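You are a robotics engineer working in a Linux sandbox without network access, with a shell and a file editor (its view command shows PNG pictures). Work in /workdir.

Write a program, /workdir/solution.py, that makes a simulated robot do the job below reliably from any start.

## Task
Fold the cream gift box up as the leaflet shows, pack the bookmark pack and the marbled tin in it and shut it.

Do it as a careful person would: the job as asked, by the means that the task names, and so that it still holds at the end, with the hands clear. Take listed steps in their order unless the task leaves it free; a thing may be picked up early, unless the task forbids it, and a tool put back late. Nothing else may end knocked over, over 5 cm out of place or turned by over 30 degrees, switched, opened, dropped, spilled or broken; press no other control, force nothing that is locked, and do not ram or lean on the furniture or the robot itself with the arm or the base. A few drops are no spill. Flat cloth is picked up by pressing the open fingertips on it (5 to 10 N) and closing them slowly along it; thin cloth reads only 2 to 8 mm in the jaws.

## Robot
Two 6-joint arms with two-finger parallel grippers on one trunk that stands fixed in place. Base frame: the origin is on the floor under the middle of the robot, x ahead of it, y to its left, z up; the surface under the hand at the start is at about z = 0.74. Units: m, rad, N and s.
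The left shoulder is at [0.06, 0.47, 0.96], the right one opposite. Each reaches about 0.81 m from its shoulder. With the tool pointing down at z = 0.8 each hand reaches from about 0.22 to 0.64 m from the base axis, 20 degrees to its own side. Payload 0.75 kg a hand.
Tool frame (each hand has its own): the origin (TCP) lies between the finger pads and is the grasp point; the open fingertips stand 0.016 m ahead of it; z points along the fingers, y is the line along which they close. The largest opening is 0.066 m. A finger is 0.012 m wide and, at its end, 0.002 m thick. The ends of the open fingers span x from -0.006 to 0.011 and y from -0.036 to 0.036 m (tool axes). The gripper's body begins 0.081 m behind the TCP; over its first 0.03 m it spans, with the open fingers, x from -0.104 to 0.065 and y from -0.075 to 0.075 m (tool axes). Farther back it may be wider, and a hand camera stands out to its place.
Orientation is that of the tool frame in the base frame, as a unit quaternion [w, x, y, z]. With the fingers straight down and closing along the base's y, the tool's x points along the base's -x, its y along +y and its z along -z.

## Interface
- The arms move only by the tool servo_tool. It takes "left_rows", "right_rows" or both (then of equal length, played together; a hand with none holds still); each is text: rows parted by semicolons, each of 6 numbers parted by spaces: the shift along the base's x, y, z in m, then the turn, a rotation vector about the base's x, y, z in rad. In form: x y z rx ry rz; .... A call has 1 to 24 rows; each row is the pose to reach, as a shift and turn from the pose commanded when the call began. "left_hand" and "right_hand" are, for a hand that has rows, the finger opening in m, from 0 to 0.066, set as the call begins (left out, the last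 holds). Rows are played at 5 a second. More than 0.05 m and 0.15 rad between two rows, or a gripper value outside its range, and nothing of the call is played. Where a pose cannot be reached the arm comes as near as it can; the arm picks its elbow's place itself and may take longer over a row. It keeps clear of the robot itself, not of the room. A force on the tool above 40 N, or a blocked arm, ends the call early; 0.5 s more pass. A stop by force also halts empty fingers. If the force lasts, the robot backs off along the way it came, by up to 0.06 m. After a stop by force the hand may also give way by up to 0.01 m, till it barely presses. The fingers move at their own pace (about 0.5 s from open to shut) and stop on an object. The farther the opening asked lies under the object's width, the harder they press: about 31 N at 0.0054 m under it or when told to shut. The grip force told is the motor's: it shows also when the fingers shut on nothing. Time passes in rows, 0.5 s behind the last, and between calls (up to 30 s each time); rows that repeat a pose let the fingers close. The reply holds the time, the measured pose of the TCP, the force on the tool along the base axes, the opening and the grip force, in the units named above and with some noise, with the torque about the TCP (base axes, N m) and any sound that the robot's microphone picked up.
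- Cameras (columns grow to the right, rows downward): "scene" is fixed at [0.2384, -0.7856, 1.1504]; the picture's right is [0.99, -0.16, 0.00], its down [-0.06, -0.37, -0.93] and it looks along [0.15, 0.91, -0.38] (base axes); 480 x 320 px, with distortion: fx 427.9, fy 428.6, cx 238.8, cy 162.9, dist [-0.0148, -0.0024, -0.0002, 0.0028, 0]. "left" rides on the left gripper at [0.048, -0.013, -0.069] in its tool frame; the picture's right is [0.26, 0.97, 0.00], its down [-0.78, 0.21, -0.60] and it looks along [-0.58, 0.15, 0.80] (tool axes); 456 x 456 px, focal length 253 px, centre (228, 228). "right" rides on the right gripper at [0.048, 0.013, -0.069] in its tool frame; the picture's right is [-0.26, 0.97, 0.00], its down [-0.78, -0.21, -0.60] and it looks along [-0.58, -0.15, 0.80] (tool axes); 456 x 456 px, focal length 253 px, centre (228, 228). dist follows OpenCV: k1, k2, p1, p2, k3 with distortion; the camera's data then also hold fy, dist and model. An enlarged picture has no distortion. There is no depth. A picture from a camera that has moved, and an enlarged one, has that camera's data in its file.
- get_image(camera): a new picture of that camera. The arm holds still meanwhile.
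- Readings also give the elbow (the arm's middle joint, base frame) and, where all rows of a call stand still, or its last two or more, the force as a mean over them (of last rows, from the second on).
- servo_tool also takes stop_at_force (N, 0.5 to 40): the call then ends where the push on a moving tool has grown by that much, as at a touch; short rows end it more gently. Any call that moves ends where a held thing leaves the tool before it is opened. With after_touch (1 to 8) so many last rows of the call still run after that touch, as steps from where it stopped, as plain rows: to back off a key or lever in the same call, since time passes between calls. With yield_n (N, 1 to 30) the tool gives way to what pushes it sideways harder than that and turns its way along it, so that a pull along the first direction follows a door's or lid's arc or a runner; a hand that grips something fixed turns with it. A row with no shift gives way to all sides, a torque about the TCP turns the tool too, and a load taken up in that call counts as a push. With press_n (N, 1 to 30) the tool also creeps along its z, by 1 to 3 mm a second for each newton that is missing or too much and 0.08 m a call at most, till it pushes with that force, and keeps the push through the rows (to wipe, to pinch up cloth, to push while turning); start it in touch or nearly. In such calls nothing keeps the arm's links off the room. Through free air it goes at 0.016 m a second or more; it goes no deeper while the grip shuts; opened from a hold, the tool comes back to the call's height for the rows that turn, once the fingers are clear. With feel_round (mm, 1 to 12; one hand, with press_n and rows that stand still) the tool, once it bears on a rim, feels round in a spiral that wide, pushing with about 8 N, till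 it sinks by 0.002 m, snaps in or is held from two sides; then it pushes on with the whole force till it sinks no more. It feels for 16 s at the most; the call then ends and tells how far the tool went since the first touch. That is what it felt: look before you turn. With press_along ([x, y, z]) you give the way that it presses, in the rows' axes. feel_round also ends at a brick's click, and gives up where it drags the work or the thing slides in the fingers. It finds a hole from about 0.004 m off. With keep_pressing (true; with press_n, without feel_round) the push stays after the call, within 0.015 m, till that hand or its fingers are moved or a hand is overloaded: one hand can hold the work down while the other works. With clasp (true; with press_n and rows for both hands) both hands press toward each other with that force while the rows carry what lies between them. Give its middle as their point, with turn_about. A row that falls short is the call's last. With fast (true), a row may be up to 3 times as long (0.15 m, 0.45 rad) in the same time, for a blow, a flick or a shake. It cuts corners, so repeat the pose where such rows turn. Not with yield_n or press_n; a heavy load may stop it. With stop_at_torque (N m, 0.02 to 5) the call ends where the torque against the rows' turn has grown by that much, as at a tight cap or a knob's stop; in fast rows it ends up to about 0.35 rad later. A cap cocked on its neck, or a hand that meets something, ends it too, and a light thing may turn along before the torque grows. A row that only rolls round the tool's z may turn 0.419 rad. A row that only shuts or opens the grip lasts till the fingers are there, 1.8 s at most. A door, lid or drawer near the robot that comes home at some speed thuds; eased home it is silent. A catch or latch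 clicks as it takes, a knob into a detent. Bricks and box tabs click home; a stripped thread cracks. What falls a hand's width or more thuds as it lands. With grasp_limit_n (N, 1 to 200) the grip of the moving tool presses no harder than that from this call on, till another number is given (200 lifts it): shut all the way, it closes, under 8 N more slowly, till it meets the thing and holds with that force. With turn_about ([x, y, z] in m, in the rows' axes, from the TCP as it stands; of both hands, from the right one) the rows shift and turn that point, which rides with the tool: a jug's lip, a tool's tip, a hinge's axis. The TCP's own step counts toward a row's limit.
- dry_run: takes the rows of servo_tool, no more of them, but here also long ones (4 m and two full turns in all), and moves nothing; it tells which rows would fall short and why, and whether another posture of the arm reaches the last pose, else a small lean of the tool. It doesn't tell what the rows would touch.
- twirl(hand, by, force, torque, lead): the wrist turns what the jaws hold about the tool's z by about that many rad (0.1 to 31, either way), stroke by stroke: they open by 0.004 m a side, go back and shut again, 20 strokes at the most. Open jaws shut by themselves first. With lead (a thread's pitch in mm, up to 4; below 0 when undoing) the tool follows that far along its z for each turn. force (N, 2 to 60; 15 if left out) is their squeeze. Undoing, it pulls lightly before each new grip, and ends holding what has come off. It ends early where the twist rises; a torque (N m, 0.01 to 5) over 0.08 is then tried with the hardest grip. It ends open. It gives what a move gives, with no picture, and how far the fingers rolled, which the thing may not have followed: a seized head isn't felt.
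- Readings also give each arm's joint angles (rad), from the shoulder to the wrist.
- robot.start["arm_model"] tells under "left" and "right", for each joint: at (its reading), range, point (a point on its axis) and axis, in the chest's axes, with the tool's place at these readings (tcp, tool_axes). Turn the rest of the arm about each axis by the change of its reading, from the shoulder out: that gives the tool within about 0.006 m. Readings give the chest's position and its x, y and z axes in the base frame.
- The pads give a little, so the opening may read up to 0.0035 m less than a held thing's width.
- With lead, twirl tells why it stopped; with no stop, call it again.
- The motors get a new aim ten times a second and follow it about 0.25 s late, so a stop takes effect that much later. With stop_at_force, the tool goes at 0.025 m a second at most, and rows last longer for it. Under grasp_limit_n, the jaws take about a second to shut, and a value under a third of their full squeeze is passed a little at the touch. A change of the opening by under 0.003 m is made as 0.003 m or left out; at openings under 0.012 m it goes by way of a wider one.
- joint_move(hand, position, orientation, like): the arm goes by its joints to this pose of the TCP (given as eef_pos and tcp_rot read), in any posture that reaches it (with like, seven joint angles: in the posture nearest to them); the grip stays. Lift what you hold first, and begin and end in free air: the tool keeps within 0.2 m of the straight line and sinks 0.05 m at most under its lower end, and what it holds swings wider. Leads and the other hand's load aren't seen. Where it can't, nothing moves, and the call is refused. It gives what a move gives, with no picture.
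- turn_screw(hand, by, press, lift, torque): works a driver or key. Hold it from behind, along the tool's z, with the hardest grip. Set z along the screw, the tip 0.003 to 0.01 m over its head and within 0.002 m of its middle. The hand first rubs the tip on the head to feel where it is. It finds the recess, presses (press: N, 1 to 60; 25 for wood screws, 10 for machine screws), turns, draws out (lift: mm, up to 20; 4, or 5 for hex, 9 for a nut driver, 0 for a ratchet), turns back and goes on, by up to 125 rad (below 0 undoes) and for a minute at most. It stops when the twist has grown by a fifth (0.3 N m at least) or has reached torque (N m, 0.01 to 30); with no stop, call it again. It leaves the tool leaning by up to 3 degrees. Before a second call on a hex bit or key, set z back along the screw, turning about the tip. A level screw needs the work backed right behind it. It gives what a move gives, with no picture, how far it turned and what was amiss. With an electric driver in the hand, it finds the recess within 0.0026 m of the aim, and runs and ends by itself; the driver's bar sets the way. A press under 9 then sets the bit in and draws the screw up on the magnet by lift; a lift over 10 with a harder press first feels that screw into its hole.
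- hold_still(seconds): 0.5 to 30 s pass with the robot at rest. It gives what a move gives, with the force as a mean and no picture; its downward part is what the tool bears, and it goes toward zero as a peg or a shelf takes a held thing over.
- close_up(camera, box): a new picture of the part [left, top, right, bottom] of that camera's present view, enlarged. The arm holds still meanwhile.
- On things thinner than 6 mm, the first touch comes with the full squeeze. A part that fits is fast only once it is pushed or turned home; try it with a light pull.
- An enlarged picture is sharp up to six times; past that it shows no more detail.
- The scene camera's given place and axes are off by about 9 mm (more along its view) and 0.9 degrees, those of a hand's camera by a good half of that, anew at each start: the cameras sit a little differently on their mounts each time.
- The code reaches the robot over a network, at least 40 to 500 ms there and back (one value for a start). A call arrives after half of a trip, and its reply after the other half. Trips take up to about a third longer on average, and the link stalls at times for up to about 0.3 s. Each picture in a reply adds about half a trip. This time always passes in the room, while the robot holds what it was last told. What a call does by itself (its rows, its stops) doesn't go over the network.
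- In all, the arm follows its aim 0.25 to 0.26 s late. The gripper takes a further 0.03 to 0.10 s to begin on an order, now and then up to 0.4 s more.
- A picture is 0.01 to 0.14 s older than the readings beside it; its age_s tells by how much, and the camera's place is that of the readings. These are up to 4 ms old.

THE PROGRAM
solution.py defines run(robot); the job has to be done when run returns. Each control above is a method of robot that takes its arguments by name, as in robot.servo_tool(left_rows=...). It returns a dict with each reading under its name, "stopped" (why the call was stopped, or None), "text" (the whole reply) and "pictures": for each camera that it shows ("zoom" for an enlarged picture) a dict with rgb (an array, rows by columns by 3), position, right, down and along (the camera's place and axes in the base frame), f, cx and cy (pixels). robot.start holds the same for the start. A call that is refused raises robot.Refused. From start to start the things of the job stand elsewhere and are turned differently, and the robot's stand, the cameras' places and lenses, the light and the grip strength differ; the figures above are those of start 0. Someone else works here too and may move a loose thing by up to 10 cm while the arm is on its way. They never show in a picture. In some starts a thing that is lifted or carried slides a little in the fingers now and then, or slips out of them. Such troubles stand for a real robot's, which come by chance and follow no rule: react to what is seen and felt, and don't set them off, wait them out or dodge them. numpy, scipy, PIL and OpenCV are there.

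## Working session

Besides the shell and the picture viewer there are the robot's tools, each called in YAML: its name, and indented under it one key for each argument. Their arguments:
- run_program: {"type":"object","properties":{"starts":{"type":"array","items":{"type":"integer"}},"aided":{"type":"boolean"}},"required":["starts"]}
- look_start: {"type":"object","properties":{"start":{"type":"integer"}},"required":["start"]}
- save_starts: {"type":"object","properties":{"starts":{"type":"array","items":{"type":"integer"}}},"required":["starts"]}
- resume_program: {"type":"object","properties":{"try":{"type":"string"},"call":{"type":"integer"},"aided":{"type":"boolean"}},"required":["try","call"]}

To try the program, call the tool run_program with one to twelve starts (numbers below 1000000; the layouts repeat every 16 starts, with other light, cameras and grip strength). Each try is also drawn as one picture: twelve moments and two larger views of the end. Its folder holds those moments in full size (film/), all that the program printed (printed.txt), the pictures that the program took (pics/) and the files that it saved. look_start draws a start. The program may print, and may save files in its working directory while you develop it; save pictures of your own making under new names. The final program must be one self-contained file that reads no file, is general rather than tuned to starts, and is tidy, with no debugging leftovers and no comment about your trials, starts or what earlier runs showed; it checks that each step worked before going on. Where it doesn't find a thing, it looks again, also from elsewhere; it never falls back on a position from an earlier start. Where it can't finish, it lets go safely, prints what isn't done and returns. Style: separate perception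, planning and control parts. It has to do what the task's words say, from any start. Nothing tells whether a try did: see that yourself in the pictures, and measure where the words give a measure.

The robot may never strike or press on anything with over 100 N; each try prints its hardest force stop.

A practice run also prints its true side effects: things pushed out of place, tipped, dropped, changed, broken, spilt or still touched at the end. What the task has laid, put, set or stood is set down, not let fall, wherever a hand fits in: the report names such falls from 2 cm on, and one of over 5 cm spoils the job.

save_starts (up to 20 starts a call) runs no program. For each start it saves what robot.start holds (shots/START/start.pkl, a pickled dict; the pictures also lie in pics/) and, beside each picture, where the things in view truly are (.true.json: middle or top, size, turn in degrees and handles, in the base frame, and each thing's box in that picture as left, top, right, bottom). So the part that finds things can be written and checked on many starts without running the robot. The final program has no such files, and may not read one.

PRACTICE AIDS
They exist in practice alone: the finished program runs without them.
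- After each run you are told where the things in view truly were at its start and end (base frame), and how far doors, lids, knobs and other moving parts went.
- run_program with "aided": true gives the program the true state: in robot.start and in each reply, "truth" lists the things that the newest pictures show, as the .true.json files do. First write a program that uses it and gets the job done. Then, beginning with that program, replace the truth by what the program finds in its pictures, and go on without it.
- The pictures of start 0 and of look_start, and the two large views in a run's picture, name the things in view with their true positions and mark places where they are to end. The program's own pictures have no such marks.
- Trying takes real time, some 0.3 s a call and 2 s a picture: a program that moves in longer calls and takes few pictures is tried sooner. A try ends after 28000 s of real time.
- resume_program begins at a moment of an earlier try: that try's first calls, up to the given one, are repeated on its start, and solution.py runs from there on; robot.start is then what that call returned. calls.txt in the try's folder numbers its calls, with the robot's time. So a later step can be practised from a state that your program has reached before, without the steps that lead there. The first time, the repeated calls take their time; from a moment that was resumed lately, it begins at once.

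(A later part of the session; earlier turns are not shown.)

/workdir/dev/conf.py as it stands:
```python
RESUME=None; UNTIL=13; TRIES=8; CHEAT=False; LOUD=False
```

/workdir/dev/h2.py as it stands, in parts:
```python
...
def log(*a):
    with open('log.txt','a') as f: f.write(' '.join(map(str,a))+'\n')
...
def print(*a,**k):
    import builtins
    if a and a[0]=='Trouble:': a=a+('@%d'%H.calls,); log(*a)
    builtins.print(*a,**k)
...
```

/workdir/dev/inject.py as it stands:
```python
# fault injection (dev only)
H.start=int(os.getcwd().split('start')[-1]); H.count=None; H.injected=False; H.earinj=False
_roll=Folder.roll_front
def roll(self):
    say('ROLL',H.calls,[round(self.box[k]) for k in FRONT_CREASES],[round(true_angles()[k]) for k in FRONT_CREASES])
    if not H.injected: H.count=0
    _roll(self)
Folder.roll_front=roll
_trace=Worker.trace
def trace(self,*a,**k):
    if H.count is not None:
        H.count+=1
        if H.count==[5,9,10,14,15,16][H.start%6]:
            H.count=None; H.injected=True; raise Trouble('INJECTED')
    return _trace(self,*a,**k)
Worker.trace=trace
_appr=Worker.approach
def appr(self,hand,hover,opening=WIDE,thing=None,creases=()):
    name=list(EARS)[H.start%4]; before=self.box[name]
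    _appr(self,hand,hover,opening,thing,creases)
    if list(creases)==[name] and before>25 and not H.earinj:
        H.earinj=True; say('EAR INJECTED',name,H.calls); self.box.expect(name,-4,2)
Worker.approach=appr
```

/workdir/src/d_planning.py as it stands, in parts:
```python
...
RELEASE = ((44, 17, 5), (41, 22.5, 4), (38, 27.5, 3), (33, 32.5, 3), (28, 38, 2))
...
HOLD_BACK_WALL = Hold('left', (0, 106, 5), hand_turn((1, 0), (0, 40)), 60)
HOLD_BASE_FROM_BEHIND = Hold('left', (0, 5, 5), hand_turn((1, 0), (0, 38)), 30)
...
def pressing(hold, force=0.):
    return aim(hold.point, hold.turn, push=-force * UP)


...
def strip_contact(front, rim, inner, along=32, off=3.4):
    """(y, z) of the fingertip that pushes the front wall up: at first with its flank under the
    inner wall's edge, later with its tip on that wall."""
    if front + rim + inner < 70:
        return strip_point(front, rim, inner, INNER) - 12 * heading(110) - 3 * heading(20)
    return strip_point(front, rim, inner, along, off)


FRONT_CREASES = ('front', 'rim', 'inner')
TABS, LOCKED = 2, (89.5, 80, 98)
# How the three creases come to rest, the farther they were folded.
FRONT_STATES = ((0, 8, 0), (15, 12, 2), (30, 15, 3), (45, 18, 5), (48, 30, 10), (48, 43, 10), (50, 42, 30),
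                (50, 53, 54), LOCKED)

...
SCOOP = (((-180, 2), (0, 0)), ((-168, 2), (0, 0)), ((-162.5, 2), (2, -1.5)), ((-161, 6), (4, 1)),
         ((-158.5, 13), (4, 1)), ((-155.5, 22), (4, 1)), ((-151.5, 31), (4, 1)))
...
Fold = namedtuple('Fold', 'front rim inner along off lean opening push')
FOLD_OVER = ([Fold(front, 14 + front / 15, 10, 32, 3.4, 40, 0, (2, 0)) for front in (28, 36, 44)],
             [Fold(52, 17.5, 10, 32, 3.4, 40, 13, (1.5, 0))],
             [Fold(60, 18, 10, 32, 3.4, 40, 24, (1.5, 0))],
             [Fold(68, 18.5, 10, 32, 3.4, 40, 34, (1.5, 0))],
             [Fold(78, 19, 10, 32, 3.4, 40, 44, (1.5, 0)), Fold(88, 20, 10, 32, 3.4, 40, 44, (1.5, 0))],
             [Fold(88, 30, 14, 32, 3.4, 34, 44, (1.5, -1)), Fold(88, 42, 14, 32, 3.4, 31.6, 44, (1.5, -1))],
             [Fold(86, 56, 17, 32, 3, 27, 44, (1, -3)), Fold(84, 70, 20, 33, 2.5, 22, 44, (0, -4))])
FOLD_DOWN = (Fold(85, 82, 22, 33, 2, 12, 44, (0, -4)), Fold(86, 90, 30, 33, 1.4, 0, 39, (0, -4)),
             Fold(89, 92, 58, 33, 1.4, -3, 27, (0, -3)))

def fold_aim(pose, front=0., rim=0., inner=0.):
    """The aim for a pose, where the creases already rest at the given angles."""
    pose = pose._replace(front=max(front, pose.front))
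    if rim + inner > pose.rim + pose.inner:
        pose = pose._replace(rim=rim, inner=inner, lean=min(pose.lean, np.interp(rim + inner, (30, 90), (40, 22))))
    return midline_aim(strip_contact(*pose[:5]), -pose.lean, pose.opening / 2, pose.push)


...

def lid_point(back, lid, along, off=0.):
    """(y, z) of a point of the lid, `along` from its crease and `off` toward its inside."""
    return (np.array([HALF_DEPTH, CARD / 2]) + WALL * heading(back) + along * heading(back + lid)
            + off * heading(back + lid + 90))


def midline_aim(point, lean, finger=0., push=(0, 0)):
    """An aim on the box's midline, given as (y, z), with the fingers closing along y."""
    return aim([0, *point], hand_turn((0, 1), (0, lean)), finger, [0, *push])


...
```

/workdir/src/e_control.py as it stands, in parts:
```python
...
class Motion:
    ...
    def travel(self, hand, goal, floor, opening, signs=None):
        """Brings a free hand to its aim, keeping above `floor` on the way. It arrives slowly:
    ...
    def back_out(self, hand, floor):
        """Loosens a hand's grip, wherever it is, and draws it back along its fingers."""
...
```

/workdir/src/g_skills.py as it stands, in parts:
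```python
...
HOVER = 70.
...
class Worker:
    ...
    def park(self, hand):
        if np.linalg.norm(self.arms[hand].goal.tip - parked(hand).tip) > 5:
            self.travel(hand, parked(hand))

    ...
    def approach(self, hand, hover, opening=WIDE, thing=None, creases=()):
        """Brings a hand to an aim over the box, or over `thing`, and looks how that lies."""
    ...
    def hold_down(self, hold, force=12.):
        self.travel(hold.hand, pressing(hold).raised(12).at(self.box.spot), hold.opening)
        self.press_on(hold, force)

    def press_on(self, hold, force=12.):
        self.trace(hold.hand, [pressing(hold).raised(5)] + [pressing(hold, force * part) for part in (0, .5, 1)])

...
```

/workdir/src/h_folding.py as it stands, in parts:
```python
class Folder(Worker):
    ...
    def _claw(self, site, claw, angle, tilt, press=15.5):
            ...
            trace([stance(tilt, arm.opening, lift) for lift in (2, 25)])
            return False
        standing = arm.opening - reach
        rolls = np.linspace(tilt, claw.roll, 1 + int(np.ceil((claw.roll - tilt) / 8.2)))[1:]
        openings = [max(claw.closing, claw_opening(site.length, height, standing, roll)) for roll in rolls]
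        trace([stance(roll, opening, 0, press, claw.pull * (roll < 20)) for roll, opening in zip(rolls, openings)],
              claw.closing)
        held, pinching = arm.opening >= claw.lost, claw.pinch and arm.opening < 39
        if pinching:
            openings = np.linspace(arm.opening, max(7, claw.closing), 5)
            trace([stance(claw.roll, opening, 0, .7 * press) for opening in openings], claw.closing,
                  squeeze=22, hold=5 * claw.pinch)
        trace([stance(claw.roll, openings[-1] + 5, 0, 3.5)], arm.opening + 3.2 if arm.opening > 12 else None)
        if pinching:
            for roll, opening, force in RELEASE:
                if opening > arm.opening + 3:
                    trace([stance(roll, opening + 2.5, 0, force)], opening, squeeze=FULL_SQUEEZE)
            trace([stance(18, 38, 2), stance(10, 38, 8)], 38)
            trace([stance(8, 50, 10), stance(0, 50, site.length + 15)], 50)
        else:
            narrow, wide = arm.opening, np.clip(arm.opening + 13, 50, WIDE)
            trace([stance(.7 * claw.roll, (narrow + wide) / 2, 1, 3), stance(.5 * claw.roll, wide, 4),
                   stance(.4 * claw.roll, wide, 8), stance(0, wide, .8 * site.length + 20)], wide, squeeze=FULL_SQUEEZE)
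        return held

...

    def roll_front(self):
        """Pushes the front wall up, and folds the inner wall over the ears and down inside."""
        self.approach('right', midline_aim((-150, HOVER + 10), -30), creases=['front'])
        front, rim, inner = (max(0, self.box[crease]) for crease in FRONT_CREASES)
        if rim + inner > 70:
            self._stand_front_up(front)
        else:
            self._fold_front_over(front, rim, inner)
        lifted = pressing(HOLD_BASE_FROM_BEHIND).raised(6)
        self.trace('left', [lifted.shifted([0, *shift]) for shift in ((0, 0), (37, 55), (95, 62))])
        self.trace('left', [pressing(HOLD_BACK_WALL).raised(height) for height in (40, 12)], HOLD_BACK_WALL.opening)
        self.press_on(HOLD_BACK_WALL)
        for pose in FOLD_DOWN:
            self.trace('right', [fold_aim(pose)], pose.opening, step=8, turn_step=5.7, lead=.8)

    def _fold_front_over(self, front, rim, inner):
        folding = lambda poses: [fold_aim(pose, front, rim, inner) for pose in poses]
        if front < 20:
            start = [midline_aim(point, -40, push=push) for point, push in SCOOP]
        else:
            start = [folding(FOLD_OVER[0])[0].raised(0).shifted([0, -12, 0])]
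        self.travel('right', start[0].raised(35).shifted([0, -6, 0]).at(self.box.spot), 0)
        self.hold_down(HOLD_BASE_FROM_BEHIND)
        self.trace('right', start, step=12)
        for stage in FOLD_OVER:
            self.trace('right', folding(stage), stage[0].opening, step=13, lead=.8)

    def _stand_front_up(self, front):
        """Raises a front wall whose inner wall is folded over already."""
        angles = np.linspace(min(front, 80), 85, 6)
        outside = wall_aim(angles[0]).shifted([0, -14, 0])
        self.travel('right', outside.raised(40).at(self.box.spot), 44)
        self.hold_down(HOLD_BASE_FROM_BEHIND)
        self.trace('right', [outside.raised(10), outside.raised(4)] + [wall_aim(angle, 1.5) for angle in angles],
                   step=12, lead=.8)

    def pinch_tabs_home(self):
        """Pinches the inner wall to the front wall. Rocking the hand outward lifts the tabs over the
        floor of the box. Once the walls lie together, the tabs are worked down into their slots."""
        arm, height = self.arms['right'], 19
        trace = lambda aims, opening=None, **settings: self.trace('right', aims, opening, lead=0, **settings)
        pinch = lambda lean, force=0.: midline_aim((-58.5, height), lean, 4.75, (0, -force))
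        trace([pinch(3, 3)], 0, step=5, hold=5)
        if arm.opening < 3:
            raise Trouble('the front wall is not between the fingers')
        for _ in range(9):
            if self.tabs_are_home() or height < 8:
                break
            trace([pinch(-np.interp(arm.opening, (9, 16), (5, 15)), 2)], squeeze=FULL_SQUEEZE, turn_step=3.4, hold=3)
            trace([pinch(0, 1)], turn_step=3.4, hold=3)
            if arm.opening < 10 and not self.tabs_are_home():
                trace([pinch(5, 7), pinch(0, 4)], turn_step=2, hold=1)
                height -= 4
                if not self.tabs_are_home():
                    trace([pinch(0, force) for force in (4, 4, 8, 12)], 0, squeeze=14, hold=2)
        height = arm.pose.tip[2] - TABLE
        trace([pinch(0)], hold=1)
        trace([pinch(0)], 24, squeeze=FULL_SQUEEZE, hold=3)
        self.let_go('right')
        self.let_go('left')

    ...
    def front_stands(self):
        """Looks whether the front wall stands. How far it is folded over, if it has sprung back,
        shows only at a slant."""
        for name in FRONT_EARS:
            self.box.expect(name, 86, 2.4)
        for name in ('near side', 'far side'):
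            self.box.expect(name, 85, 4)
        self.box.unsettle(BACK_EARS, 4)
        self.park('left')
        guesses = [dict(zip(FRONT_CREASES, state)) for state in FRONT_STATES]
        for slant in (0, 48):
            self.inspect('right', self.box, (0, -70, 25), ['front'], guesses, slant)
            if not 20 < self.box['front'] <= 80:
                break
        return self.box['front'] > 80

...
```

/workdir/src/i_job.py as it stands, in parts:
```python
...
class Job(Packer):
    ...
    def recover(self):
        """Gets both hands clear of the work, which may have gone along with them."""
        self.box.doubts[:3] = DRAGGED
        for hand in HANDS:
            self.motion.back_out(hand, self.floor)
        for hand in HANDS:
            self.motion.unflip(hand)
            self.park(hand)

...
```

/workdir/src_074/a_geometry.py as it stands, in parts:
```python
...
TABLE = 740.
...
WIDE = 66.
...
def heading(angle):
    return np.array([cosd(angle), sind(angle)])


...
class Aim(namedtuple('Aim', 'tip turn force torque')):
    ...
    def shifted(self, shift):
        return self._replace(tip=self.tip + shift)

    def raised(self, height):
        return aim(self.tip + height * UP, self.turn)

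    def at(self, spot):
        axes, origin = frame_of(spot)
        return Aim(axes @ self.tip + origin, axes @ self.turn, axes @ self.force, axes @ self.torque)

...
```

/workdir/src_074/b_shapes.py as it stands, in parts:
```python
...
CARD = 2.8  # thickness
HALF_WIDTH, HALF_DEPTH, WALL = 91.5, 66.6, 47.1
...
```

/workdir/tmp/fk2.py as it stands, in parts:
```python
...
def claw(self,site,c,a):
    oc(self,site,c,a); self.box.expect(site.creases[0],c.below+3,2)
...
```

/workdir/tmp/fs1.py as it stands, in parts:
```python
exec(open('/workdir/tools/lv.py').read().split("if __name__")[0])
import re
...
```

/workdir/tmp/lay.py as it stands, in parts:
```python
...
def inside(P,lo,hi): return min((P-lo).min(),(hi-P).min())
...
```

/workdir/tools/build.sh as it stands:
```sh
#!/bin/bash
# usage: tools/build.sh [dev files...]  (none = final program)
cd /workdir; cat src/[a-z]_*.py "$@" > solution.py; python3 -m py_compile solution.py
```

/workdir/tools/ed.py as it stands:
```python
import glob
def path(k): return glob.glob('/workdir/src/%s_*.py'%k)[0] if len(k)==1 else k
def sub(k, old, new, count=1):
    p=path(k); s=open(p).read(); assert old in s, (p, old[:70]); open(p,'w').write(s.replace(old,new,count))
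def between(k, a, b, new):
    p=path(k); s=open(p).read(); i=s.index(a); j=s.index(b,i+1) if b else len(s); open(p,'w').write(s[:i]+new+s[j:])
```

```bash
cd /workdir; cat > tmp/cl1.py <<'E'
import re,glob,sys
import numpy as np
rows=[]
for d in sorted(glob.glob('runs/07[57]_start*')):
    step=None; L=[]
    for l in open(d+'/log.txt'):
        if l.startswith('== STEP'): step=l.split()[2]
        m=re.match(r'\s*(\d+) t\d+ L n(\d+) at \[(.*?)\] miss \[(.*?)\] w([\d.]+) F\[(.*?)\] g(\d+) \|(.*)',l)
        if m and step in('3','4','8'):
            L.append((int(m[1]),int(m[2]),np.array(m[3].split(),float),np.array(m[4].split(),float),float(m[5]),np.array(m[6].split(),float),int(m[7]),m[8],step))
    for i,r in enumerate(L):
        # first close: n4, pressing
        if r[1]==4 and r[2][2]<6 and r[5][2]>8 and i+2<len(L) and L[i+1][1]!=4:
            a,b,c=r,L[i+1],L[i+2]
            rows.append((d[5:],a[0],a[8],a[2],a[4],a[5],b[1],b[2],b[4],b[5],c[1],c[4],c[5]))
print(len(rows))
# group by site position
import collections
G=collections.defaultdict(list)
for r in rows:
    key=(r[2],int(np.sign(round(r[3][0]/60))),r[6])
    G[key].append(r)
for k,v in sorted(G.items()):
    w=np.array([x[8] for x in v]); F=np.array([np.linalg.norm(x[9]) for x in v]); F0=np.array([np.linalg.norm(x[5]) for x in v])
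    print(k,len(v),'w after roll',np.percentile(w,[0,25,50,75,100]).round(),'F0',np.percentile(F0,[0,50,100]).round(),'F',np.percentile(F,[0,50,90,100]).round(),'next n',collections.Counter(x[10] for x in v).most_common(3))
E
python3 tmp/cl1.py
```

```text
Traceback (most recent call last):
  File "/workdir/tmp/cl1.py", line 10, in <module>
    L.append((int(m[1]),int(m[2]),np.array(m[3].split(),float),np.array(m[4].split(),float),float(m[5]),np.array(m[6].split(),float),int(m[7]),m[8],step))
                                                                                                        ~~~~~~~~^^^^^^^^^^^^^^^^^^^^
ValueError: could not convert string to float: '7.]'
```

```bash
cd /workdir; grep -n "F\[" runs/077_start97/log.txt | sed -n 60,62p; sed -i 's/F\\\[(.\*?)\\\] g/F\\[([^\\]]*)\\] g/; s/at \\\[(.\*?)\\\] miss \\\[(.\*?)\\\]/at \\[([^\\]]*)\\] miss \\[([^\\]]*)\\]/' tmp/cl1.py; grep -n "re.match" tmp/cl1.py; python3 tmp/cl1.py
```

```text
82:  82 t137 L n19 at [-155.8   35.1  194. ] miss [-0.   1.8 -2.4] w65.8 F[-1. -1.  3.] g0 | 
83:  83 t139 L n5 at [-146.8   59.2  194.8] miss [-0.5  0.   0.9] w65.8 F[ 2. -7. -2.] g0 | 
87:  85 t142 L n11 at [-109.6   -0.1   95.9] miss [ 0.9 -0.1  1.4] w65.8 F[-5.  6.  1.] g0 | 
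8:        m=re.match(r'\s*(\d+) t\d+ L n(\d+) at \[([^\]]*)\] miss \[([^\]]*)\] w([\d.]+) F\[([^\]]*)\] g(\d+) \|(.*)',l)
250
('3', -1, 5) 18 w after roll [35. 44. 52. 52. 53.] F0 [18. 22. 28.] F [ 5. 19. 21. 21.] next n [(1, 18)]
('3', -1, 6) 57 w after roll [ 2. 21. 30. 45. 48.] F0 [15. 18. 23.] F [ 7. 18. 23. 26.] next n [(1, 36), (24, 21)]
('3', 1, 5) 18 w after roll [36. 44. 50. 53. 56.] F0 [17. 19. 23.] F [14. 17. 18. 21.] next n [(1, 18)]
('3', 1, 6) 54 w after roll [ 4. 22. 25. 44. 48.] F0 [19. 23. 29.] F [11. 17. 19. 20.] next n [(1, 36), (24, 18)]
('4', 0, 5) 17 w after roll [50. 54. 55. 56. 57.] F0 [18. 21. 25.] F [16. 19. 21. 23.] next n [(1, 17)]
('8', -1, 6) 31 w after roll [ 6. 15. 35. 43. 47.] F0 [12. 22. 30.] F [ 7. 16. 23. 25.] next n [(24, 20), (1, 11)]
('8', 0, 6) 30 w after roll [27. 34. 36. 39. 47.] F0 [14. 19. 26.] F [ 4. 18. 21. 23.] next n [(1, 30)]
('8', 1, 5) 1 w after roll [28. 28. 28. 28. 28.] F0 [21. 21. 21.] F [12. 12. 12. 12.] next n [(1, 1)]
('8', 1, 6) 17 w after roll [ 7. 21. 28. 36. 42.] F0 [15. 22. 26.] F [ 5. 15. 20. 21.] next n [(24, 10), (1, 7)]
('8', 1, 7) 2 w after roll [32. 33. 34. 35. 36.] F0 [23. 23. 24.] F [15. 18. 20. 20.] next n [(1, 1), (24, 1)]
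('8', 1, 8) 4 w after roll [31. 34. 37. 39. 40.] F0 [21. 22. 23.] F [14. 14. 15. 15.] next n [(1, 4)]
('8', 1, 9) 1 w after roll [29. 29. 29. 29. 29.] F0 [23. 23. 23.] F [16. 16. 16. 16.] next n [(24, 1)]
```

```bash
cd /workdir; cat >> tmp/cl1.py <<'E'
print()
for r in rows:
    if r[10]==1 and r[8]<34: print(r[0],r[1],r[2],r[3].round(),'w0',r[4],'n',r[6],r[7].round(),'w',r[8],r[9],'next',r[11],r[12])
E
python3 tmp/cl1.py | tail -40; grep -l "STOP.*40 N\|STOP.* N " runs/07[3457]*/log.txt | wc -l; grep -h "Trouble: stopped" runs/074*/printed.txt | cut -c1-120
```

```text
075_start61 196 3 [98. 15.  2.] w0 57.8 n 6 [76. 14. 12.] w 24.4 [-0. -3. 15.] next 27.4 [-1. -3.  7.]
075_start61 517 8 [ 95. 184.   1.] w0 60.1 n 6 [ 81. 185.  12.] w 27.7 [-4.  2.  3.] next 26.7 [ 1. -3. 15.]
075_start61 547 8 [ -2. 247.   0.] w0 56.8 n 6 [ -5. 240.  11.] w 27.4 [-1.  0.  4.] next 26.7 [ 8. -5. 13.]
075_start69 174 3 [-100.    2.    2.] w0 55.9 n 6 [-88.   3.  16.] w 31.5 [-5.  1. 16.] next 33.8 [ 7. -3.  4.]
075_start69 219 3 [98. 14.  4.] w0 56.4 n 6 [80. 14. 15.] w 29.7 [ 2. -4. 16.] next 32.4 [-3. -0.  8.]
075_start85 127 3 [-99.   2.   3.] w0 57.7 n 6 [-82.   2.  15.] w 31.2 [-1. -1. 15.] next 33.1 [ 7. -2.  8.]
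075_start85 172 3 [99. 13.  4.] w0 58.1 n 6 [75. 14. 10.] w 15.2 [ 1. -2. 14.] next 18.3 [-3.  0.  5.]
075_start85 405 8 [ -0. 240.   3.] w0 49.9 n 6 [ -1. 228.  16.] w 33.9 [-3.  4. 21.] next 35.9 [ 0. -4. 11.]
075_start89 125 3 [-99.   3.   2.] w0 56.2 n 6 [-84.   3.  16.] w 31.8 [-5.  1. 14.] next 34.0 [ 4. -1.  6.]
075_start89 170 3 [97. 14.  2.] w0 56.2 n 6 [74. 14.  9.] w 15.5 [ 3. -3. 15.] next 19.2 [-3.  2.  5.]
075_start89 414 8 [ -1. 236.   2.] w0 46.6 n 6 [ -3. 228.  15.] w 33.3 [-5.  5. 18.] next 35.5 [-5.  2.  9.]
075_start90 153 3 [-100.    2.    1.] w0 58.2 n 6 [-79.   4.   7.] w 16.3 [-5.  2. 12.] next 19.5 [12. -7.  1.]
075_start90 198 3 [98. 14.  1.] w0 58.6 n 6 [73. 13.  8.] w 15.4 [ 0. -2. 15.] next 18.9 [-4. -0.  5.]
077_start100 117 3 [-97.   1.   1.] w0 53.0 n 6 [-86.   5.   7.] w 2.2 [-4.  2. 10.] next 2.1 [12. -8. -4.]
077_start100 162 3 [96. 13.  2.] w0 55.0 n 6 [77. 13. 12.] w 24.2 [ 1. -4. 14.] next 27.4 [-2. -1.  4.]
077_start101 176 3 [97. 14.  2.] w0 57.3 n 6 [77. 14. 13.] w 27.4 [ 3. -4. 16.] next 30.7 [-2. -1.  6.]
077_start101 450 8 [ -1. 242.   2.] w0 57.3 n 6 [ -1. 226.  15.] w 32.9 [-2.  4. 18.] next 35.5 [ 5. -6.  5.]
077_start102 130 3 [-100.    2.    2.] w0 56.5 n 6 [-84.   2.  15.] w 33.2 [-4.  3. 19.] next 35.6 [-2.  3.  8.]
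077_start102 190 3 [99. 16.  4.] w0 57.4 n 6 [82. 15. 16.] w 32.2 [ 4. -5. 16.] next 34.4 [ 2. -5.  6.]
077_start103 140 3 [-100.    2.    2.] w0 55.6 n 6 [-85.   2.  15.] w 30.2 [-4.  2. 15.] next 32.7 [-1.  3.  6.]
077_start103 185 3 [95. 13.  2.] w0 54.0 n 6 [78. 16. 11.] w 3.8 [ 2.  0. 11.] next 2.4 [-4.  1.  6.]
077_start104 108 3 [-100.    2.    1.] w0 57.0 n 6 [-86.   5.  13.] w 28.5 [-7.  5. 15.] next 31.4 [11. -7.  2.]
077_start104 153 3 [96. 16.  1.] w0 55.5 n 6 [76. 17.  7.] w 10.4 [ 2. -3. 11.] next 2.6 [-1. -0.  2.]
077_start104 456 8 [ 97. 185.   1.] w0 58.8 n 6 [ 83. 184.  12.] w 26.3 [ 4. -4.  9.] next 28.1 [-2.  1.  3.]
077_start104 465 8 [ 94. 186.   1.] w0 58.5 n 5 [ 78. 184.  13.] w 28.1 [ 2. -2. 12.] next 31.1 [-1.  1.  4.]
077_start104 494 8 [ -2. 246.   0.] w0 58.1 n 6 [ -8. 238.  12.] w 30.3 [-4.  4.  9.] next 33.3 [ 1. -2.  1.]
077_start104 512 8 [ -4. 241.   0.] w0 50.0 n 6 [ -6. 230.  13.] w 32.6 [-6.  8. 17.] next 34.0 [ 1. -3.  7.]
077_start105 129 3 [-99.   1.   3.] w0 54.5 n 6 [-86.   3.  10.] w 16.4 [ 1. -1.  9.] next 19.2 [ 8. -4.  0.]
077_start105 174 3 [96. 14.  4.] w0 54.3 n 6 [75. 14. 10.] w 15.0 [-4.  1. 18.] next 18.3 [-6.  3.  8.]
077_start106 157 3 [-101.    3.    2.] w0 58.5 n 6 [-82.   4.  14.] w 31.5 [-2.  1. 16.] next 34.6 [4. 1. 5.]
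077_start106 229 3 [95. 13.  2.] w0 55.1 n 6 [74. 12. 10.] w 12.9 [ 4. -4. 12.] next 16.3 [-3.  1.  4.]
077_start107 153 3 [97. 16.  3.] w0 58.3 n 6 [78. 16. 14.] w 29.7 [-1. -0. 20.] next 32.3 [-2.  2.  8.]
077_start96 138 3 [-97.   3.   2.] w0 54.2 n 6 [-84.   4.  12.] w 22.0 [-6.  2. 13.] next 24.4 [ 9. -6.  3.]
077_start96 183 3 [98. 16.  3.] w0 55.8 n 6 [80. 16. 14.] w 26.4 [ 0. -3. 17.] next 29.4 [-4.  4.  6.]
077_start96 451 8 [ -2. 238.   2.] w0 48.2 n 6 [ -5. 230.  15.] w 32.8 [-0.  1. 18.] next 34.8 [-3.  1.  9.]
077_start97 156 3 [95. 14.  2.] w0 57.8 n 6 [76. 14. 14.] w 29.5 [ 3. -5. 17.] next 32.0 [-3.  3.  9.]
077_start97 532 8 [ -3. 239.   1.] w0 50.5 n 6 [ -3. 226.  14.] w 33.8 [ 1.  3. 17.] next 36.0 [ 1. -3.  8.]
077_start98 194 3 [98. 14.  4.] w0 57.3 n 6 [80. 14. 16.] w 32.5 [ 2. -4. 16.] next 34.8 [ 0. -2.  7.]
077_start99 166 3 [-101.    3.    2.] w0 56.0 n 6 [-89.   9.   8.] w 8.1 [-4.  2.  6.] next 3.5 [ 7. -6. -4.]
077_start99 243 3 [98. 14.  3.] w0 55.7 n 6 [78. 14. 12.] w 22.3 [ 0. -4. 15.] next 25.8 [ 2. -4.  3.]
8
Trouble: stopped in row 1 (left hand): the force on the tool passed its limit at 40 N (the readings are from after the s
Trouble: stopped in row 2 (left hand): the force on the tool passed its limit at 40 N (the readings are from after the s
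Trouble: stopped in row 19 (left hand): the force on the tool passed its limit at 40 N (the readings are from after the 
Trouble: stopped in row 12 (right hand): the force on the tool passed its limit at 40 N (the readings are from after the
```

```bash
cd /workdir; cat > tmp/e1.py <<'E'
import sys; sys.path.insert(0,'/workdir/tools')
from ed import *
between('d','def fold_aim(','def lid_point(','''def fold_aim(pose):
    return midline_aim(strip_contact(*pose[:5]), -pose.lean, pose.opening / 2, pose.push)


def wall_aim(front, force=0.):
    """The trailing finger pushes the front wall from outside, and the leading one passes over it."""
    point = np.array([-HALF_DEPTH, CARD / 2]) + 33 * heading(180 - front) + 2.5 * heading(270 - front)
    return midline_aim(point, -42, -WIDE / 2, force * heading(90 - front))


''')
sub('d','''FOLD_DOWN = (''','''FOLD_AGAIN = (Fold(84, 58, 18, 36, 3, 32, 55, (1, -2)), FOLD_OVER[-1][-1])
FOLD_DOWN = (''')
between('h','    def roll_front(self):','    def pinch_tabs_home','''    def roll_front(self):
        """Pushes the front wall up, and folds the inner wall over the ears and down inside."""
        self.approach('right', midline_aim((-150, HOVER + 10), -30), creases=['front'])
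        if self.box['front'] < 41:
            self._fold_front_over(self.box['front'])
        else:
            self._push_front_up()
        lifted = pressing(HOLD_BASE_FROM_BEHIND).raised(6)
        self.trace('left', [lifted.shifted([0, *shift]) for shift in ((0, 0), (37, 55), (95, 62))])
        self.trace('left', [pressing(HOLD_BACK_WALL).raised(height) for height in (40, 12)], HOLD_BACK_WALL.opening)
        self.press_on(HOLD_BACK_WALL)
        self._fold_through(FOLD_DOWN)

    def _fold_front_over(self, front):
        folding = lambda poses: [fold_aim(pose._replace(front=max(front, pose.front))) for pose in poses]
        if front < 20:
            start = [midline_aim(point, -40, push=push) for point, push in SCOOP]
        else:
            start = [folding(FOLD_OVER[0])[0].raised(0).shifted([0, -12, 0])]
        self.travel('right', start[0].raised(35).shifted([0, -6, 0]).at(self.box.spot), 0)
        self.hold_down(HOLD_BASE_FROM_BEHIND)
        self.trace('right', start, step=12)
        for stage in FOLD_OVER:
            self.trace('right', folding(stage), stage[0].opening, step=13, lead=.8)

    def _push_front_up(self):
        """Raises a front wall that has sprung back. Its rim may be too weak by now to raise it by,
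        so one finger pushes the wall itself while the other folds the inner wall over."""
        angles = np.linspace(min(self.box['front'], 48), 78, 5)
        outside = [wall_aim(angles[0]).shifted([0, -gap, 3]) for gap in (105, 12)]
        self.travel('right', outside[0].raised(25).at(self.box.spot))
        self.hold_down(HOLD_BASE_FROM_BEHIND)
        self.trace('right', outside[:1], step=12, lead=.8)
        self.trace('right', outside[1:] + [wall_aim(angle, 1.5) for angle in angles], step=12, lead=.8)
        self._fold_through(FOLD_AGAIN)

    def _fold_through(self, poses):
        for pose in poses:
            self.trace('right', [fold_aim(pose)], pose.opening, step=8, turn_step=5.7, lead=.8)

''')
sub('h','''for state in FRONT_STATES]
''','''for state in FRONT_STATES + (LOCKED,) * clicked]
''')
sub('h','''        self.park('left')
        guesses = [dict(zip(FRONT_CREASES''','''        self.park('left')
        clicked = self.motion.clicks > 0
        guesses = [dict(zip(FRONT_CREASES''')
sub('d''','''(50, 42, 30),
                (50, 53, 54), LOCKED)''','''(50, 42, 30),
                (50, 53, 54))''')
sub('h','''        if pinching:
            for roll, opening, force in RELEASE:''','''        if pinching or arm.opening < 24:
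            for roll, opening, force in RELEASE:''')
sub('h','''trace([stance(roll, opening + 2.5, 0, force)], opening''','''trace([stance(min(roll, claw.roll), opening + 2.5, 0, force)], opening''')
sub('i','''self.motion.back_out(hand, self.floor)''','''self.motion.back_out(hand, max(self.floor, TABLE + 140))''')
E
python3 tmp/e1.py; grep -n "^WIDE\|WIDE =" src/*.py; grep -n "FRONT_STATES" -A1 src/*.py; grep -n "def supposing" -A14 src/*.py
```

```text
src/a_geometry.py:39:WIDE = 66.
src/d_planning.py:97:FRONT_STATES = ((0, 8, 0), (15, 12, 2), (30, 15, 3), (45, 18, 5), (48, 30, 10), (48, 43, 10), (50, 42, 30),
src/d_planning.py-98-                (50, 53, 54))
--
src/h_folding.py:187:        guesses = [dict(zip(FRONT_CREASES, state)) for state in FRONT_STATES + (LOCKED,) * clicked]
src/h_folding.py-188-        for slant in (0, 48):
src/b_shapes.py:134:    def supposing(self, angles, moved):
src/b_shapes.py-135-        """A copy whose creases stand at about the given angles, and that may have been moved."""
src/b_shapes.py-136-        other = copy.copy(self)
src/b_shapes.py-137-        other.values, other.doubts = self.values.copy(), self.doubts.copy()
src/b_shapes.py-138-        other.doubts[:3] += 100 * moved
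src/b_shapes.py-139-        for crease, angle in angles.items():
src/b_shapes.py-140-            other.expect(crease, angle, 5)
src/b_shapes.py-141-        return other
src/b_shapes.py-142-
src/b_shapes.py-143-    def is_sure_of(self, crease):
src/b_shapes.py-144-        return self.doubts[self.index[crease]] < 4
src/b_shapes.py-145-
src/b_shapes.py-146-    def doubtful_parts(self):
src/b_shapes.py-147-        """The parts that hang on a crease whose angle is hardly known."""
src/b_shapes.py-148-        parts = []
```

```bash
cd /workdir; grep -oh "heard.*" runs/07[3-7]*/log.txt | sed -E 's/[0-9]+(\.[0-9]+)?/N/g' | sort | uniq -c | sort -rn | head; grep -n "def parked" -A6 src/*.py; cat dev/h1.py dev/inject.py > dev/h2.py; echo "RESUME=None; UNTIL=8; TRIES=4; CHEAT=False; LOUD=False" > dev/conf.py; sed -i '/^_appr=/,$d' dev/h2.py; tools/build.sh dev/h2.py; tail -15 solution.py
```

```text
     22 heard: click, click
      2 heard: thud
src/d_planning.py:504:def parked(hand):
src/d_planning.py-505-    return aim((330, 270 * np.sign(SHOULDER[hand][1]), TABLE + 200), hand_turn((0, 1)))
src/d_planning.py-506-
src/d_planning.py-507-
H.start=int(os.getcwd().split('start')[-1]); H.count=None; H.injected=False; H.earinj=False
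_roll=Folder.roll_front
def roll(self):
    say('ROLL',H.calls,[round(self.box[k]) for k in FRONT_CREASES],[round(true_angles()[k]) for k in FRONT_CREASES])
    if not H.injected: H.count=0
    _roll(self)
Folder.roll_front=roll
_trace=Worker.trace
def trace(self,*a,**k):
    if H.count is not None:
        H.count+=1
        if H.count==[5,9,10,14,15,16][H.start%6]:
            H.count=None; H.injected=True; raise Trouble('INJECTED')
    return _trace(self,*a,**k)
Worker.trace=trace
```

run_program:
  starts: [97,98,99,100,101,102,104,105,106]
  aided: true

```text
start 97: the program ran to its end; ended at 578 s after 347 calls; force stops 0; side effects: none; picture: runs/078_start97/film.png
truly, at the start (base frame, m): cream gift box middle [0.377, 0.007, 0.741], turned -35.0 degrees; bookmark pack middle [0.484, -0.275, 0.749], turned 56.0 degrees; cream gift box inside top [0.378, 0.009, 0.743], turned -35.0 degrees; marbled tin middle [0.303, -0.23, 0.75], turned -14.0 degrees; cream gift box left side middle [0.283, 0.074, 0.741], turned to 0.0 degrees (shut 90.0, open 0.0); cream gift box left front ear middle [0.23, -0.002, 0.741], turned to -0.0 degrees (shut 90.0, open 0.0); cream gift box front wall middle [0.325, -0.067, 0.741], turned to -0.0 degrees (shut 90.0, open 0.0); cream gift box left back ear middle [0.335, 0.147, 0.741], turned to 0.0 degrees (shut 90.0, open 0.0); cream gift box wall top middle [0.309, -0.089, 0.741], turned to -0.0 degrees (shut 90.0, open 0.0); cream gift box back wall middle [0.429, 0.081, 0.741], turned to -0.0 degrees (shut 90.0, open 0.0); cream gift box inner wall middle [0.294, -0.11, 0.741], turned to 0.0 degrees (shut 90.0, open 0.0); cream gift box left lid wing middle [0.395, 0.213, 0.741], turned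 to 0.0 degrees (shut 90.0, open 0.0); cream gift box right front ear middle [0.418, -0.135, 0.741], turned to -0.0 degrees (shut 90.0, open 0.0); cream gift box right side middle [0.471, -0.059, 0.741], turned to 0.0 degrees (shut 90.0, open 0.0); cream gift box lid middle [0.478, 0.15, 0.741], turned to -0.0 degrees (shut 90.0, open 0.0); cream gift box right back ear middle [0.523, 0.014, 0.741], turned to 0.0 degrees (shut 90.0, open 0.0)
truly, at the end (base frame, m): cream gift box middle [0.396, 0.049, 0.742], turned -2.0 degrees; bookmark pack middle [0.484, -0.275, 0.749], turned 56.0 degrees; cream gift box inside top [0.396, 0.05, 0.743], turned -2.0 degrees; marbled tin middle [0.303, -0.23, 0.75], turned -14.0 degrees; cream gift box wall top middle [0.393, -0.015, 0.789], turned to 80.3 degrees (shut 90.0, open 0.0); cream gift box inner wall middle [0.393, -0.011, 0.767], turned to 98.7 degrees (shut 90.0, open 0.0); cream gift box front wall middle [0.393, -0.018, 0.765], turned to 89.5 degrees (shut 90.0, open 0.0); cream gift box right front ear middle [0.456, -0.017, 0.766], turned to 89.6 degrees (shut 90.0, open 0.0); cream gift box left front ear middle [0.33, -0.012, 0.766], turned to 89.6 degrees (shut 90.0, open 0.0); cream gift box left lid wing middle [0.298, 0.231, 0.742], turned to 0.3 degrees (shut 90.0, open 0.0); cream gift box lid flap middle [0.406, 0.304, 0.742], turned to 0.1 degrees (shut 90.0, open 0.0); cream gift box lid middle [0.402, 0.224, 0.742], turned to 0.2 degrees (shut 90.0, open 0.0); cream gift box right side middle [0.488, 0.045, 0.765], turned to 88.7 degrees (shut 90.0, open 0.0); cream gift box left side middle [0.304, 0.052, 0.765], turned to 88.7 degrees (shut 90.0, open 0.0); cream gift box left back ear middle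 [0.333, 0.116, 0.766], turned to 86.9 degrees (shut 90.0, open 0.0); cream gift box right back ear middle [0.464, 0.111, 0.766], turned to 85.4 degrees (shut 90.0, open 0.0)
truly, parts that move: cream gift box left side turns from 90 (shut) to 0 (open) degrees: 0 at the start, 0 to 140.3 on the way, 88.7 at the end; cream gift box left front ear turns from 90 (shut) to 0 (open) degrees: -0 at the start, -12.2 to 155 on the way, 89.6 at the end; cream gift box front wall turns from 90 (shut) to 0 (open) degrees: -0 at the start, -1.8 to 93.9 on the way, 89.5 at the end; cream gift box left back ear turns from 90 (shut) to 0 (open) degrees: 0 at the start, -12.1 to 163 on the way, 86.9 at the end; cream gift box wall top turns from 90 (shut) to 0 (open) degrees: -0 at the start, -0.1 to 97.9 on the way, 80.3 at the end; cream gift box back wall turns from 90 (shut) to 0 (open) degrees: -0 at the start, -5.3 to 0.2 on the way, -0.1 at the end; cream gift box inner wall turns from 90 (shut) to 0 (open) degrees: 0 at the start, -1.3 to 108.7 on the way, 98.7 at the end; cream gift box left lid wing turns from 90 (shut) to 0 (open) degrees: 0 at the start, 0 to 0.3 on the way, 0.3 at the end
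0 things @0-47 t71 [374.3   3.4 -35.8] 
1 room @47-47 t71 [374.3   3.4 -35.8] 
2 ready @47-84 t138 [392.  135.4  -2.1] 
3 up @84-179 t271 [385.7 135.   -0.9] ns=81 fs=84 ffe=-8 fbe=-8
4 wall @179-191 t287 [383.7 138.6  -1.2] ri=7 ns=81 fs=84 ffe=-8 fbe=-8
5 in @191-227 t351 [383.  141.2  -1. ] ri=7 ns=82 nbe=91 fs=84 ffe=-8 fbe=88
6 in @227-268 t421 [391.1  -0.   -2.3] ri=8 ns=82 nfe=86 nbe=90 fs=85 ffe=83 fbe=88
ROLL 271 [4, 8, -1] [0, 8, -1]
Trouble: INJECTED @286
ROLL 313 [51, 43, 31] [47, 15, 1]
7 wall @268-347 t578 [391.6  47.1  -2.1] fr=90 ri=80 in=99 ns=89 nfe=90 nbe=87 fs=89 ffe=90 fbe=85

start 98: the program ran to its end; ended at 784 s after 425 calls; force stops 1, the hardest at 40 N; side effects: none; picture: runs/078_start98/film.png
truly, at the start (base frame, m): cream gift box middle [0.523, 0.286, 0.741], turned -48.0 degrees; bookmark pack middle [0.488, 0.033, 0.749], turned 137.0 degrees; cream gift box inside top [0.524, 0.287, 0.743], turned -48.0 degrees; marbled tin middle [0.349, 0.045, 0.75], turned -93.0 degrees; cream gift box left front ear middle [0.377, 0.309, 0.741], turned to -0.0 degrees (shut 90.0, open 0.0); cream gift box left side middle [0.445, 0.371, 0.741], turned to 0.0 degrees (shut 90.0, open 0.0); cream gift box left back ear middle [0.512, 0.431, 0.741], turned to 0.0 degrees (shut 90.0, open 0.0); cream gift box front wall middle [0.456, 0.225, 0.741], turned to -0.0 degrees (shut 90.0, open 0.0); cream gift box wall top middle [0.436, 0.207, 0.741], turned to -0.0 degrees (shut 90.0, open 0.0); cream gift box inner wall middle [0.416, 0.189, 0.741], turned to 0.0 degrees (shut 90.0, open 0.0); cream gift box back wall middle [0.589, 0.346, 0.741], turned to -0.0 degrees (shut 90.0, open 0.0); cream gift box left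 lid wing middle [0.585, 0.483, 0.741], turned to 0.0 degrees (shut 90.0, open 0.0); cream gift box right front ear middle [0.531, 0.138, 0.741], turned to -0.0 degrees (shut 90.0, open 0.0); cream gift box lid middle [0.653, 0.403, 0.741], turned to -0.0 degrees (shut 90.0, open 0.0); cream gift box right side middle [0.6, 0.2, 0.741], turned to 0.0 degrees (shut 90.0, open 0.0); cream gift box right back ear middle [0.666, 0.261, 0.741], turned to 0.0 degrees (shut 90.0, open 0.0)
truly, at the end (base frame, m): cream gift box middle [0.391, 0.074, 0.742], turned 1.0 degrees; bookmark pack middle [0.414, -0.288, 0.749], turned 93.0 degrees; cream gift box inside top [0.391, 0.076, 0.743], turned 1.0 degrees; marbled tin middle [0.334, -0.358, 0.75], turned -88.0 degrees; cream gift box lid middle [0.387, 0.249, 0.742], turned to 0.0 degrees (shut 90.0, open 0.0); cream gift box lid flap middle [0.386, 0.33, 0.742], turned to 0.2 degrees (shut 90.0, open 0.0); cream gift box left back ear middle [0.322, 0.139, 0.768], turned to 83.4 degrees (shut 90.0, open 0.0); cream gift box back wall middle [0.389, 0.164, 0.742], turned to -0.0 degrees (shut 90.0, open 0.0); cream gift box right back ear middle [0.459, 0.141, 0.769], turned to 84.6 degrees (shut 90.0, open 0.0); cream gift box right lid wing middle [0.492, 0.254, 0.742], turned to 0.3 degrees (shut 90.0, open 0.0); cream gift box left side middle [0.297, 0.072, 0.765], turned to 82.9 degrees (shut 90.0, open 0.0); cream gift box inner wall middle [0.394, -0.027, 0.807], turned to -0.0 degrees (shut 90.0, open 0.0); cream gift box wall top middle [0.394, -0.023, 0.781], turned to 32.3 degrees (shut 90.0, open 0.0); cream gift box right side middle [0.486, 0.076, 0.765], turned to 81.5 degrees (shut 90.0, open 0.0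); cream gift box left front ear middle [0.327, 0.007, 0.768], turned to 85.4 degrees (shut 90.0, open 0.0); cream gift box front wall middle [0.393, -0.008, 0.76], turned to 49.8 degrees (shut 90.0, open 0.0)
truly, parts that move: cream gift box left front ear turns from 90 (shut) to 0 (open) degrees: -0 at the start, -27.9 to 153.3 on the way, 85.4 at the end; cream gift box left side turns from 90 (shut) to 0 (open) degrees: 0 at the start, -0.1 to 146.2 on the way, 82.9 at the end; cream gift box left back ear turns from 90 (shut) to 0 (open) degrees: 0 at the start, -27.9 to 162 on the way, 83.4 at the end; cream gift box front wall turns from 90 (shut) to 0 (open) degrees: -0 at the start, -0.7 to 90.8 on the way, 49.8 at the end; cream gift box wall top turns from 90 (shut) to 0 (open) degrees: -0 at the start, -0.1 to 74.3 on the way, 32.3 at the end; cream gift box inner wall turns from 90 (shut) to 0 (open) degrees: 0 at the start, -4.3 to 14.8 on the way, -0 at the end; cream gift box back wall turns from 90 (shut) to 0 (open) degrees: -0 at the start, -1.4 to 1.3 on the way, -0 at the end; cream gift box left lid wing turns from 90 (shut) to 0 (open) degrees: 0 at the start, 0 to 0.4 on the way, 0.4 at the end
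0 things @0-47 t77 [522.  279.1 -48.1] 
1 room @47-66 t116 [522.  279.1 -48.1] 
2 ready @66-128 t220 [393.9 134.6   0.8] 
3 up @128-226 t369 [385.4 140.4   1. ] ns=84 nfe=-12 nbe=-13 fs=86 ffe=-10 fbe=-10
4 wall @226-238 t387 [382.  143.6   1. ] ri=8 ns=84 nfe=-12 nbe=-13 fs=85 ffe=-10 fbe=-10
5 in @238-268 t449 [381.6 145.7   1.2] ri=8 ns=85 nbe=90 fs=86 ffe=-10 fbe=89
6 in @268-312 t529 [388.8  -3.1  -1.2] ri=8 ns=84 nfe=85 nbe=90 fs=81 ffe=84 fbe=88
ROLL 315 [4, 8, -1] [0, 8, -1]
Trouble: INJECTED @331
ROLL 347 [46, 33, 13] [46, 41, 2]
Trouble: the front wall is not between the fingers @366
STOP 375 row 4 (right hand):  40 N (the readings are from after the stop); 
Trouble: stopped in row 4 (right hand): the force on the tool passed its limit at 40 N (the readings are from after the stop); the commanded pose is now the measured one @375
ROLL 394 [47, 42, 30] [44, 35, 0]
Trouble: the front wall is not between the fingers @415
FAILED 7 lock the front wall @ 425  ri=32 ns=83 nfe=85 nbe=83 fs=82 fbe=85

start 99: the program ran to its end; ended at 975 s after 531 calls; force stops 0; side effects: none; picture: runs/078_start99/film.png
truly, at the start (base frame, m): cream gift box middle [0.452, 0.147, 0.741], turned -165.0 degrees; bookmark pack middle [0.258, -0.233, 0.749], turned -144.0 degrees; cream gift box inside top [0.453, 0.146, 0.743], turned -165.0 degrees; marbled tin middle [0.582, -0.269, 0.75], turned -146.0 degrees; cream gift box right side middle [0.341, 0.117, 0.741], turned to 0.0 degrees (shut 90.0, open 0.0); cream gift box right back ear middle [0.365, 0.03, 0.741], turned to 0.0 degrees (shut 90.0, open 0.0); cream gift box back wall middle [0.476, 0.06, 0.741], turned to -0.0 degrees (shut 90.0, open 0.0); cream gift box right front ear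 middle [0.317, 0.206, 0.741], turned to -0.0 degrees (shut 90.0, open 0.0); cream gift box front wall middle [0.428, 0.234, 0.741], turned to -0.0 degrees (shut 90.0, open 0.0); cream gift box wall top middle [0.421, 0.26, 0.741], turned to -0.0 degrees (shut 90.0, open 0.0); cream gift box right lid wing middle [0.399, -0.052, 0.741], turned to 0.0 degrees (shut 90.0, open 0.0); cream gift box lid middle [0.499, -0.022, 0.741], turned to -0.0 degrees (shut 90.0, open 0.0); cream gift box left side middle [0.563, 0.178, 0.741], turned to 0.0 degrees (shut 90.0, open 0.0); cream gift box inner wall middle [0.414, 0.286, 0.741], turned to 0.0 degrees (shut 90.0, open 0.0); cream gift box left back ear middle [0.587, 0.091, 0.741], turned to 0.0 degrees (shut 90.0, open 0.0); cream gift box left front ear middle [0.539, 0.267, 0.741], turned to -0.0 degrees (shut 90.0, open 0.0)
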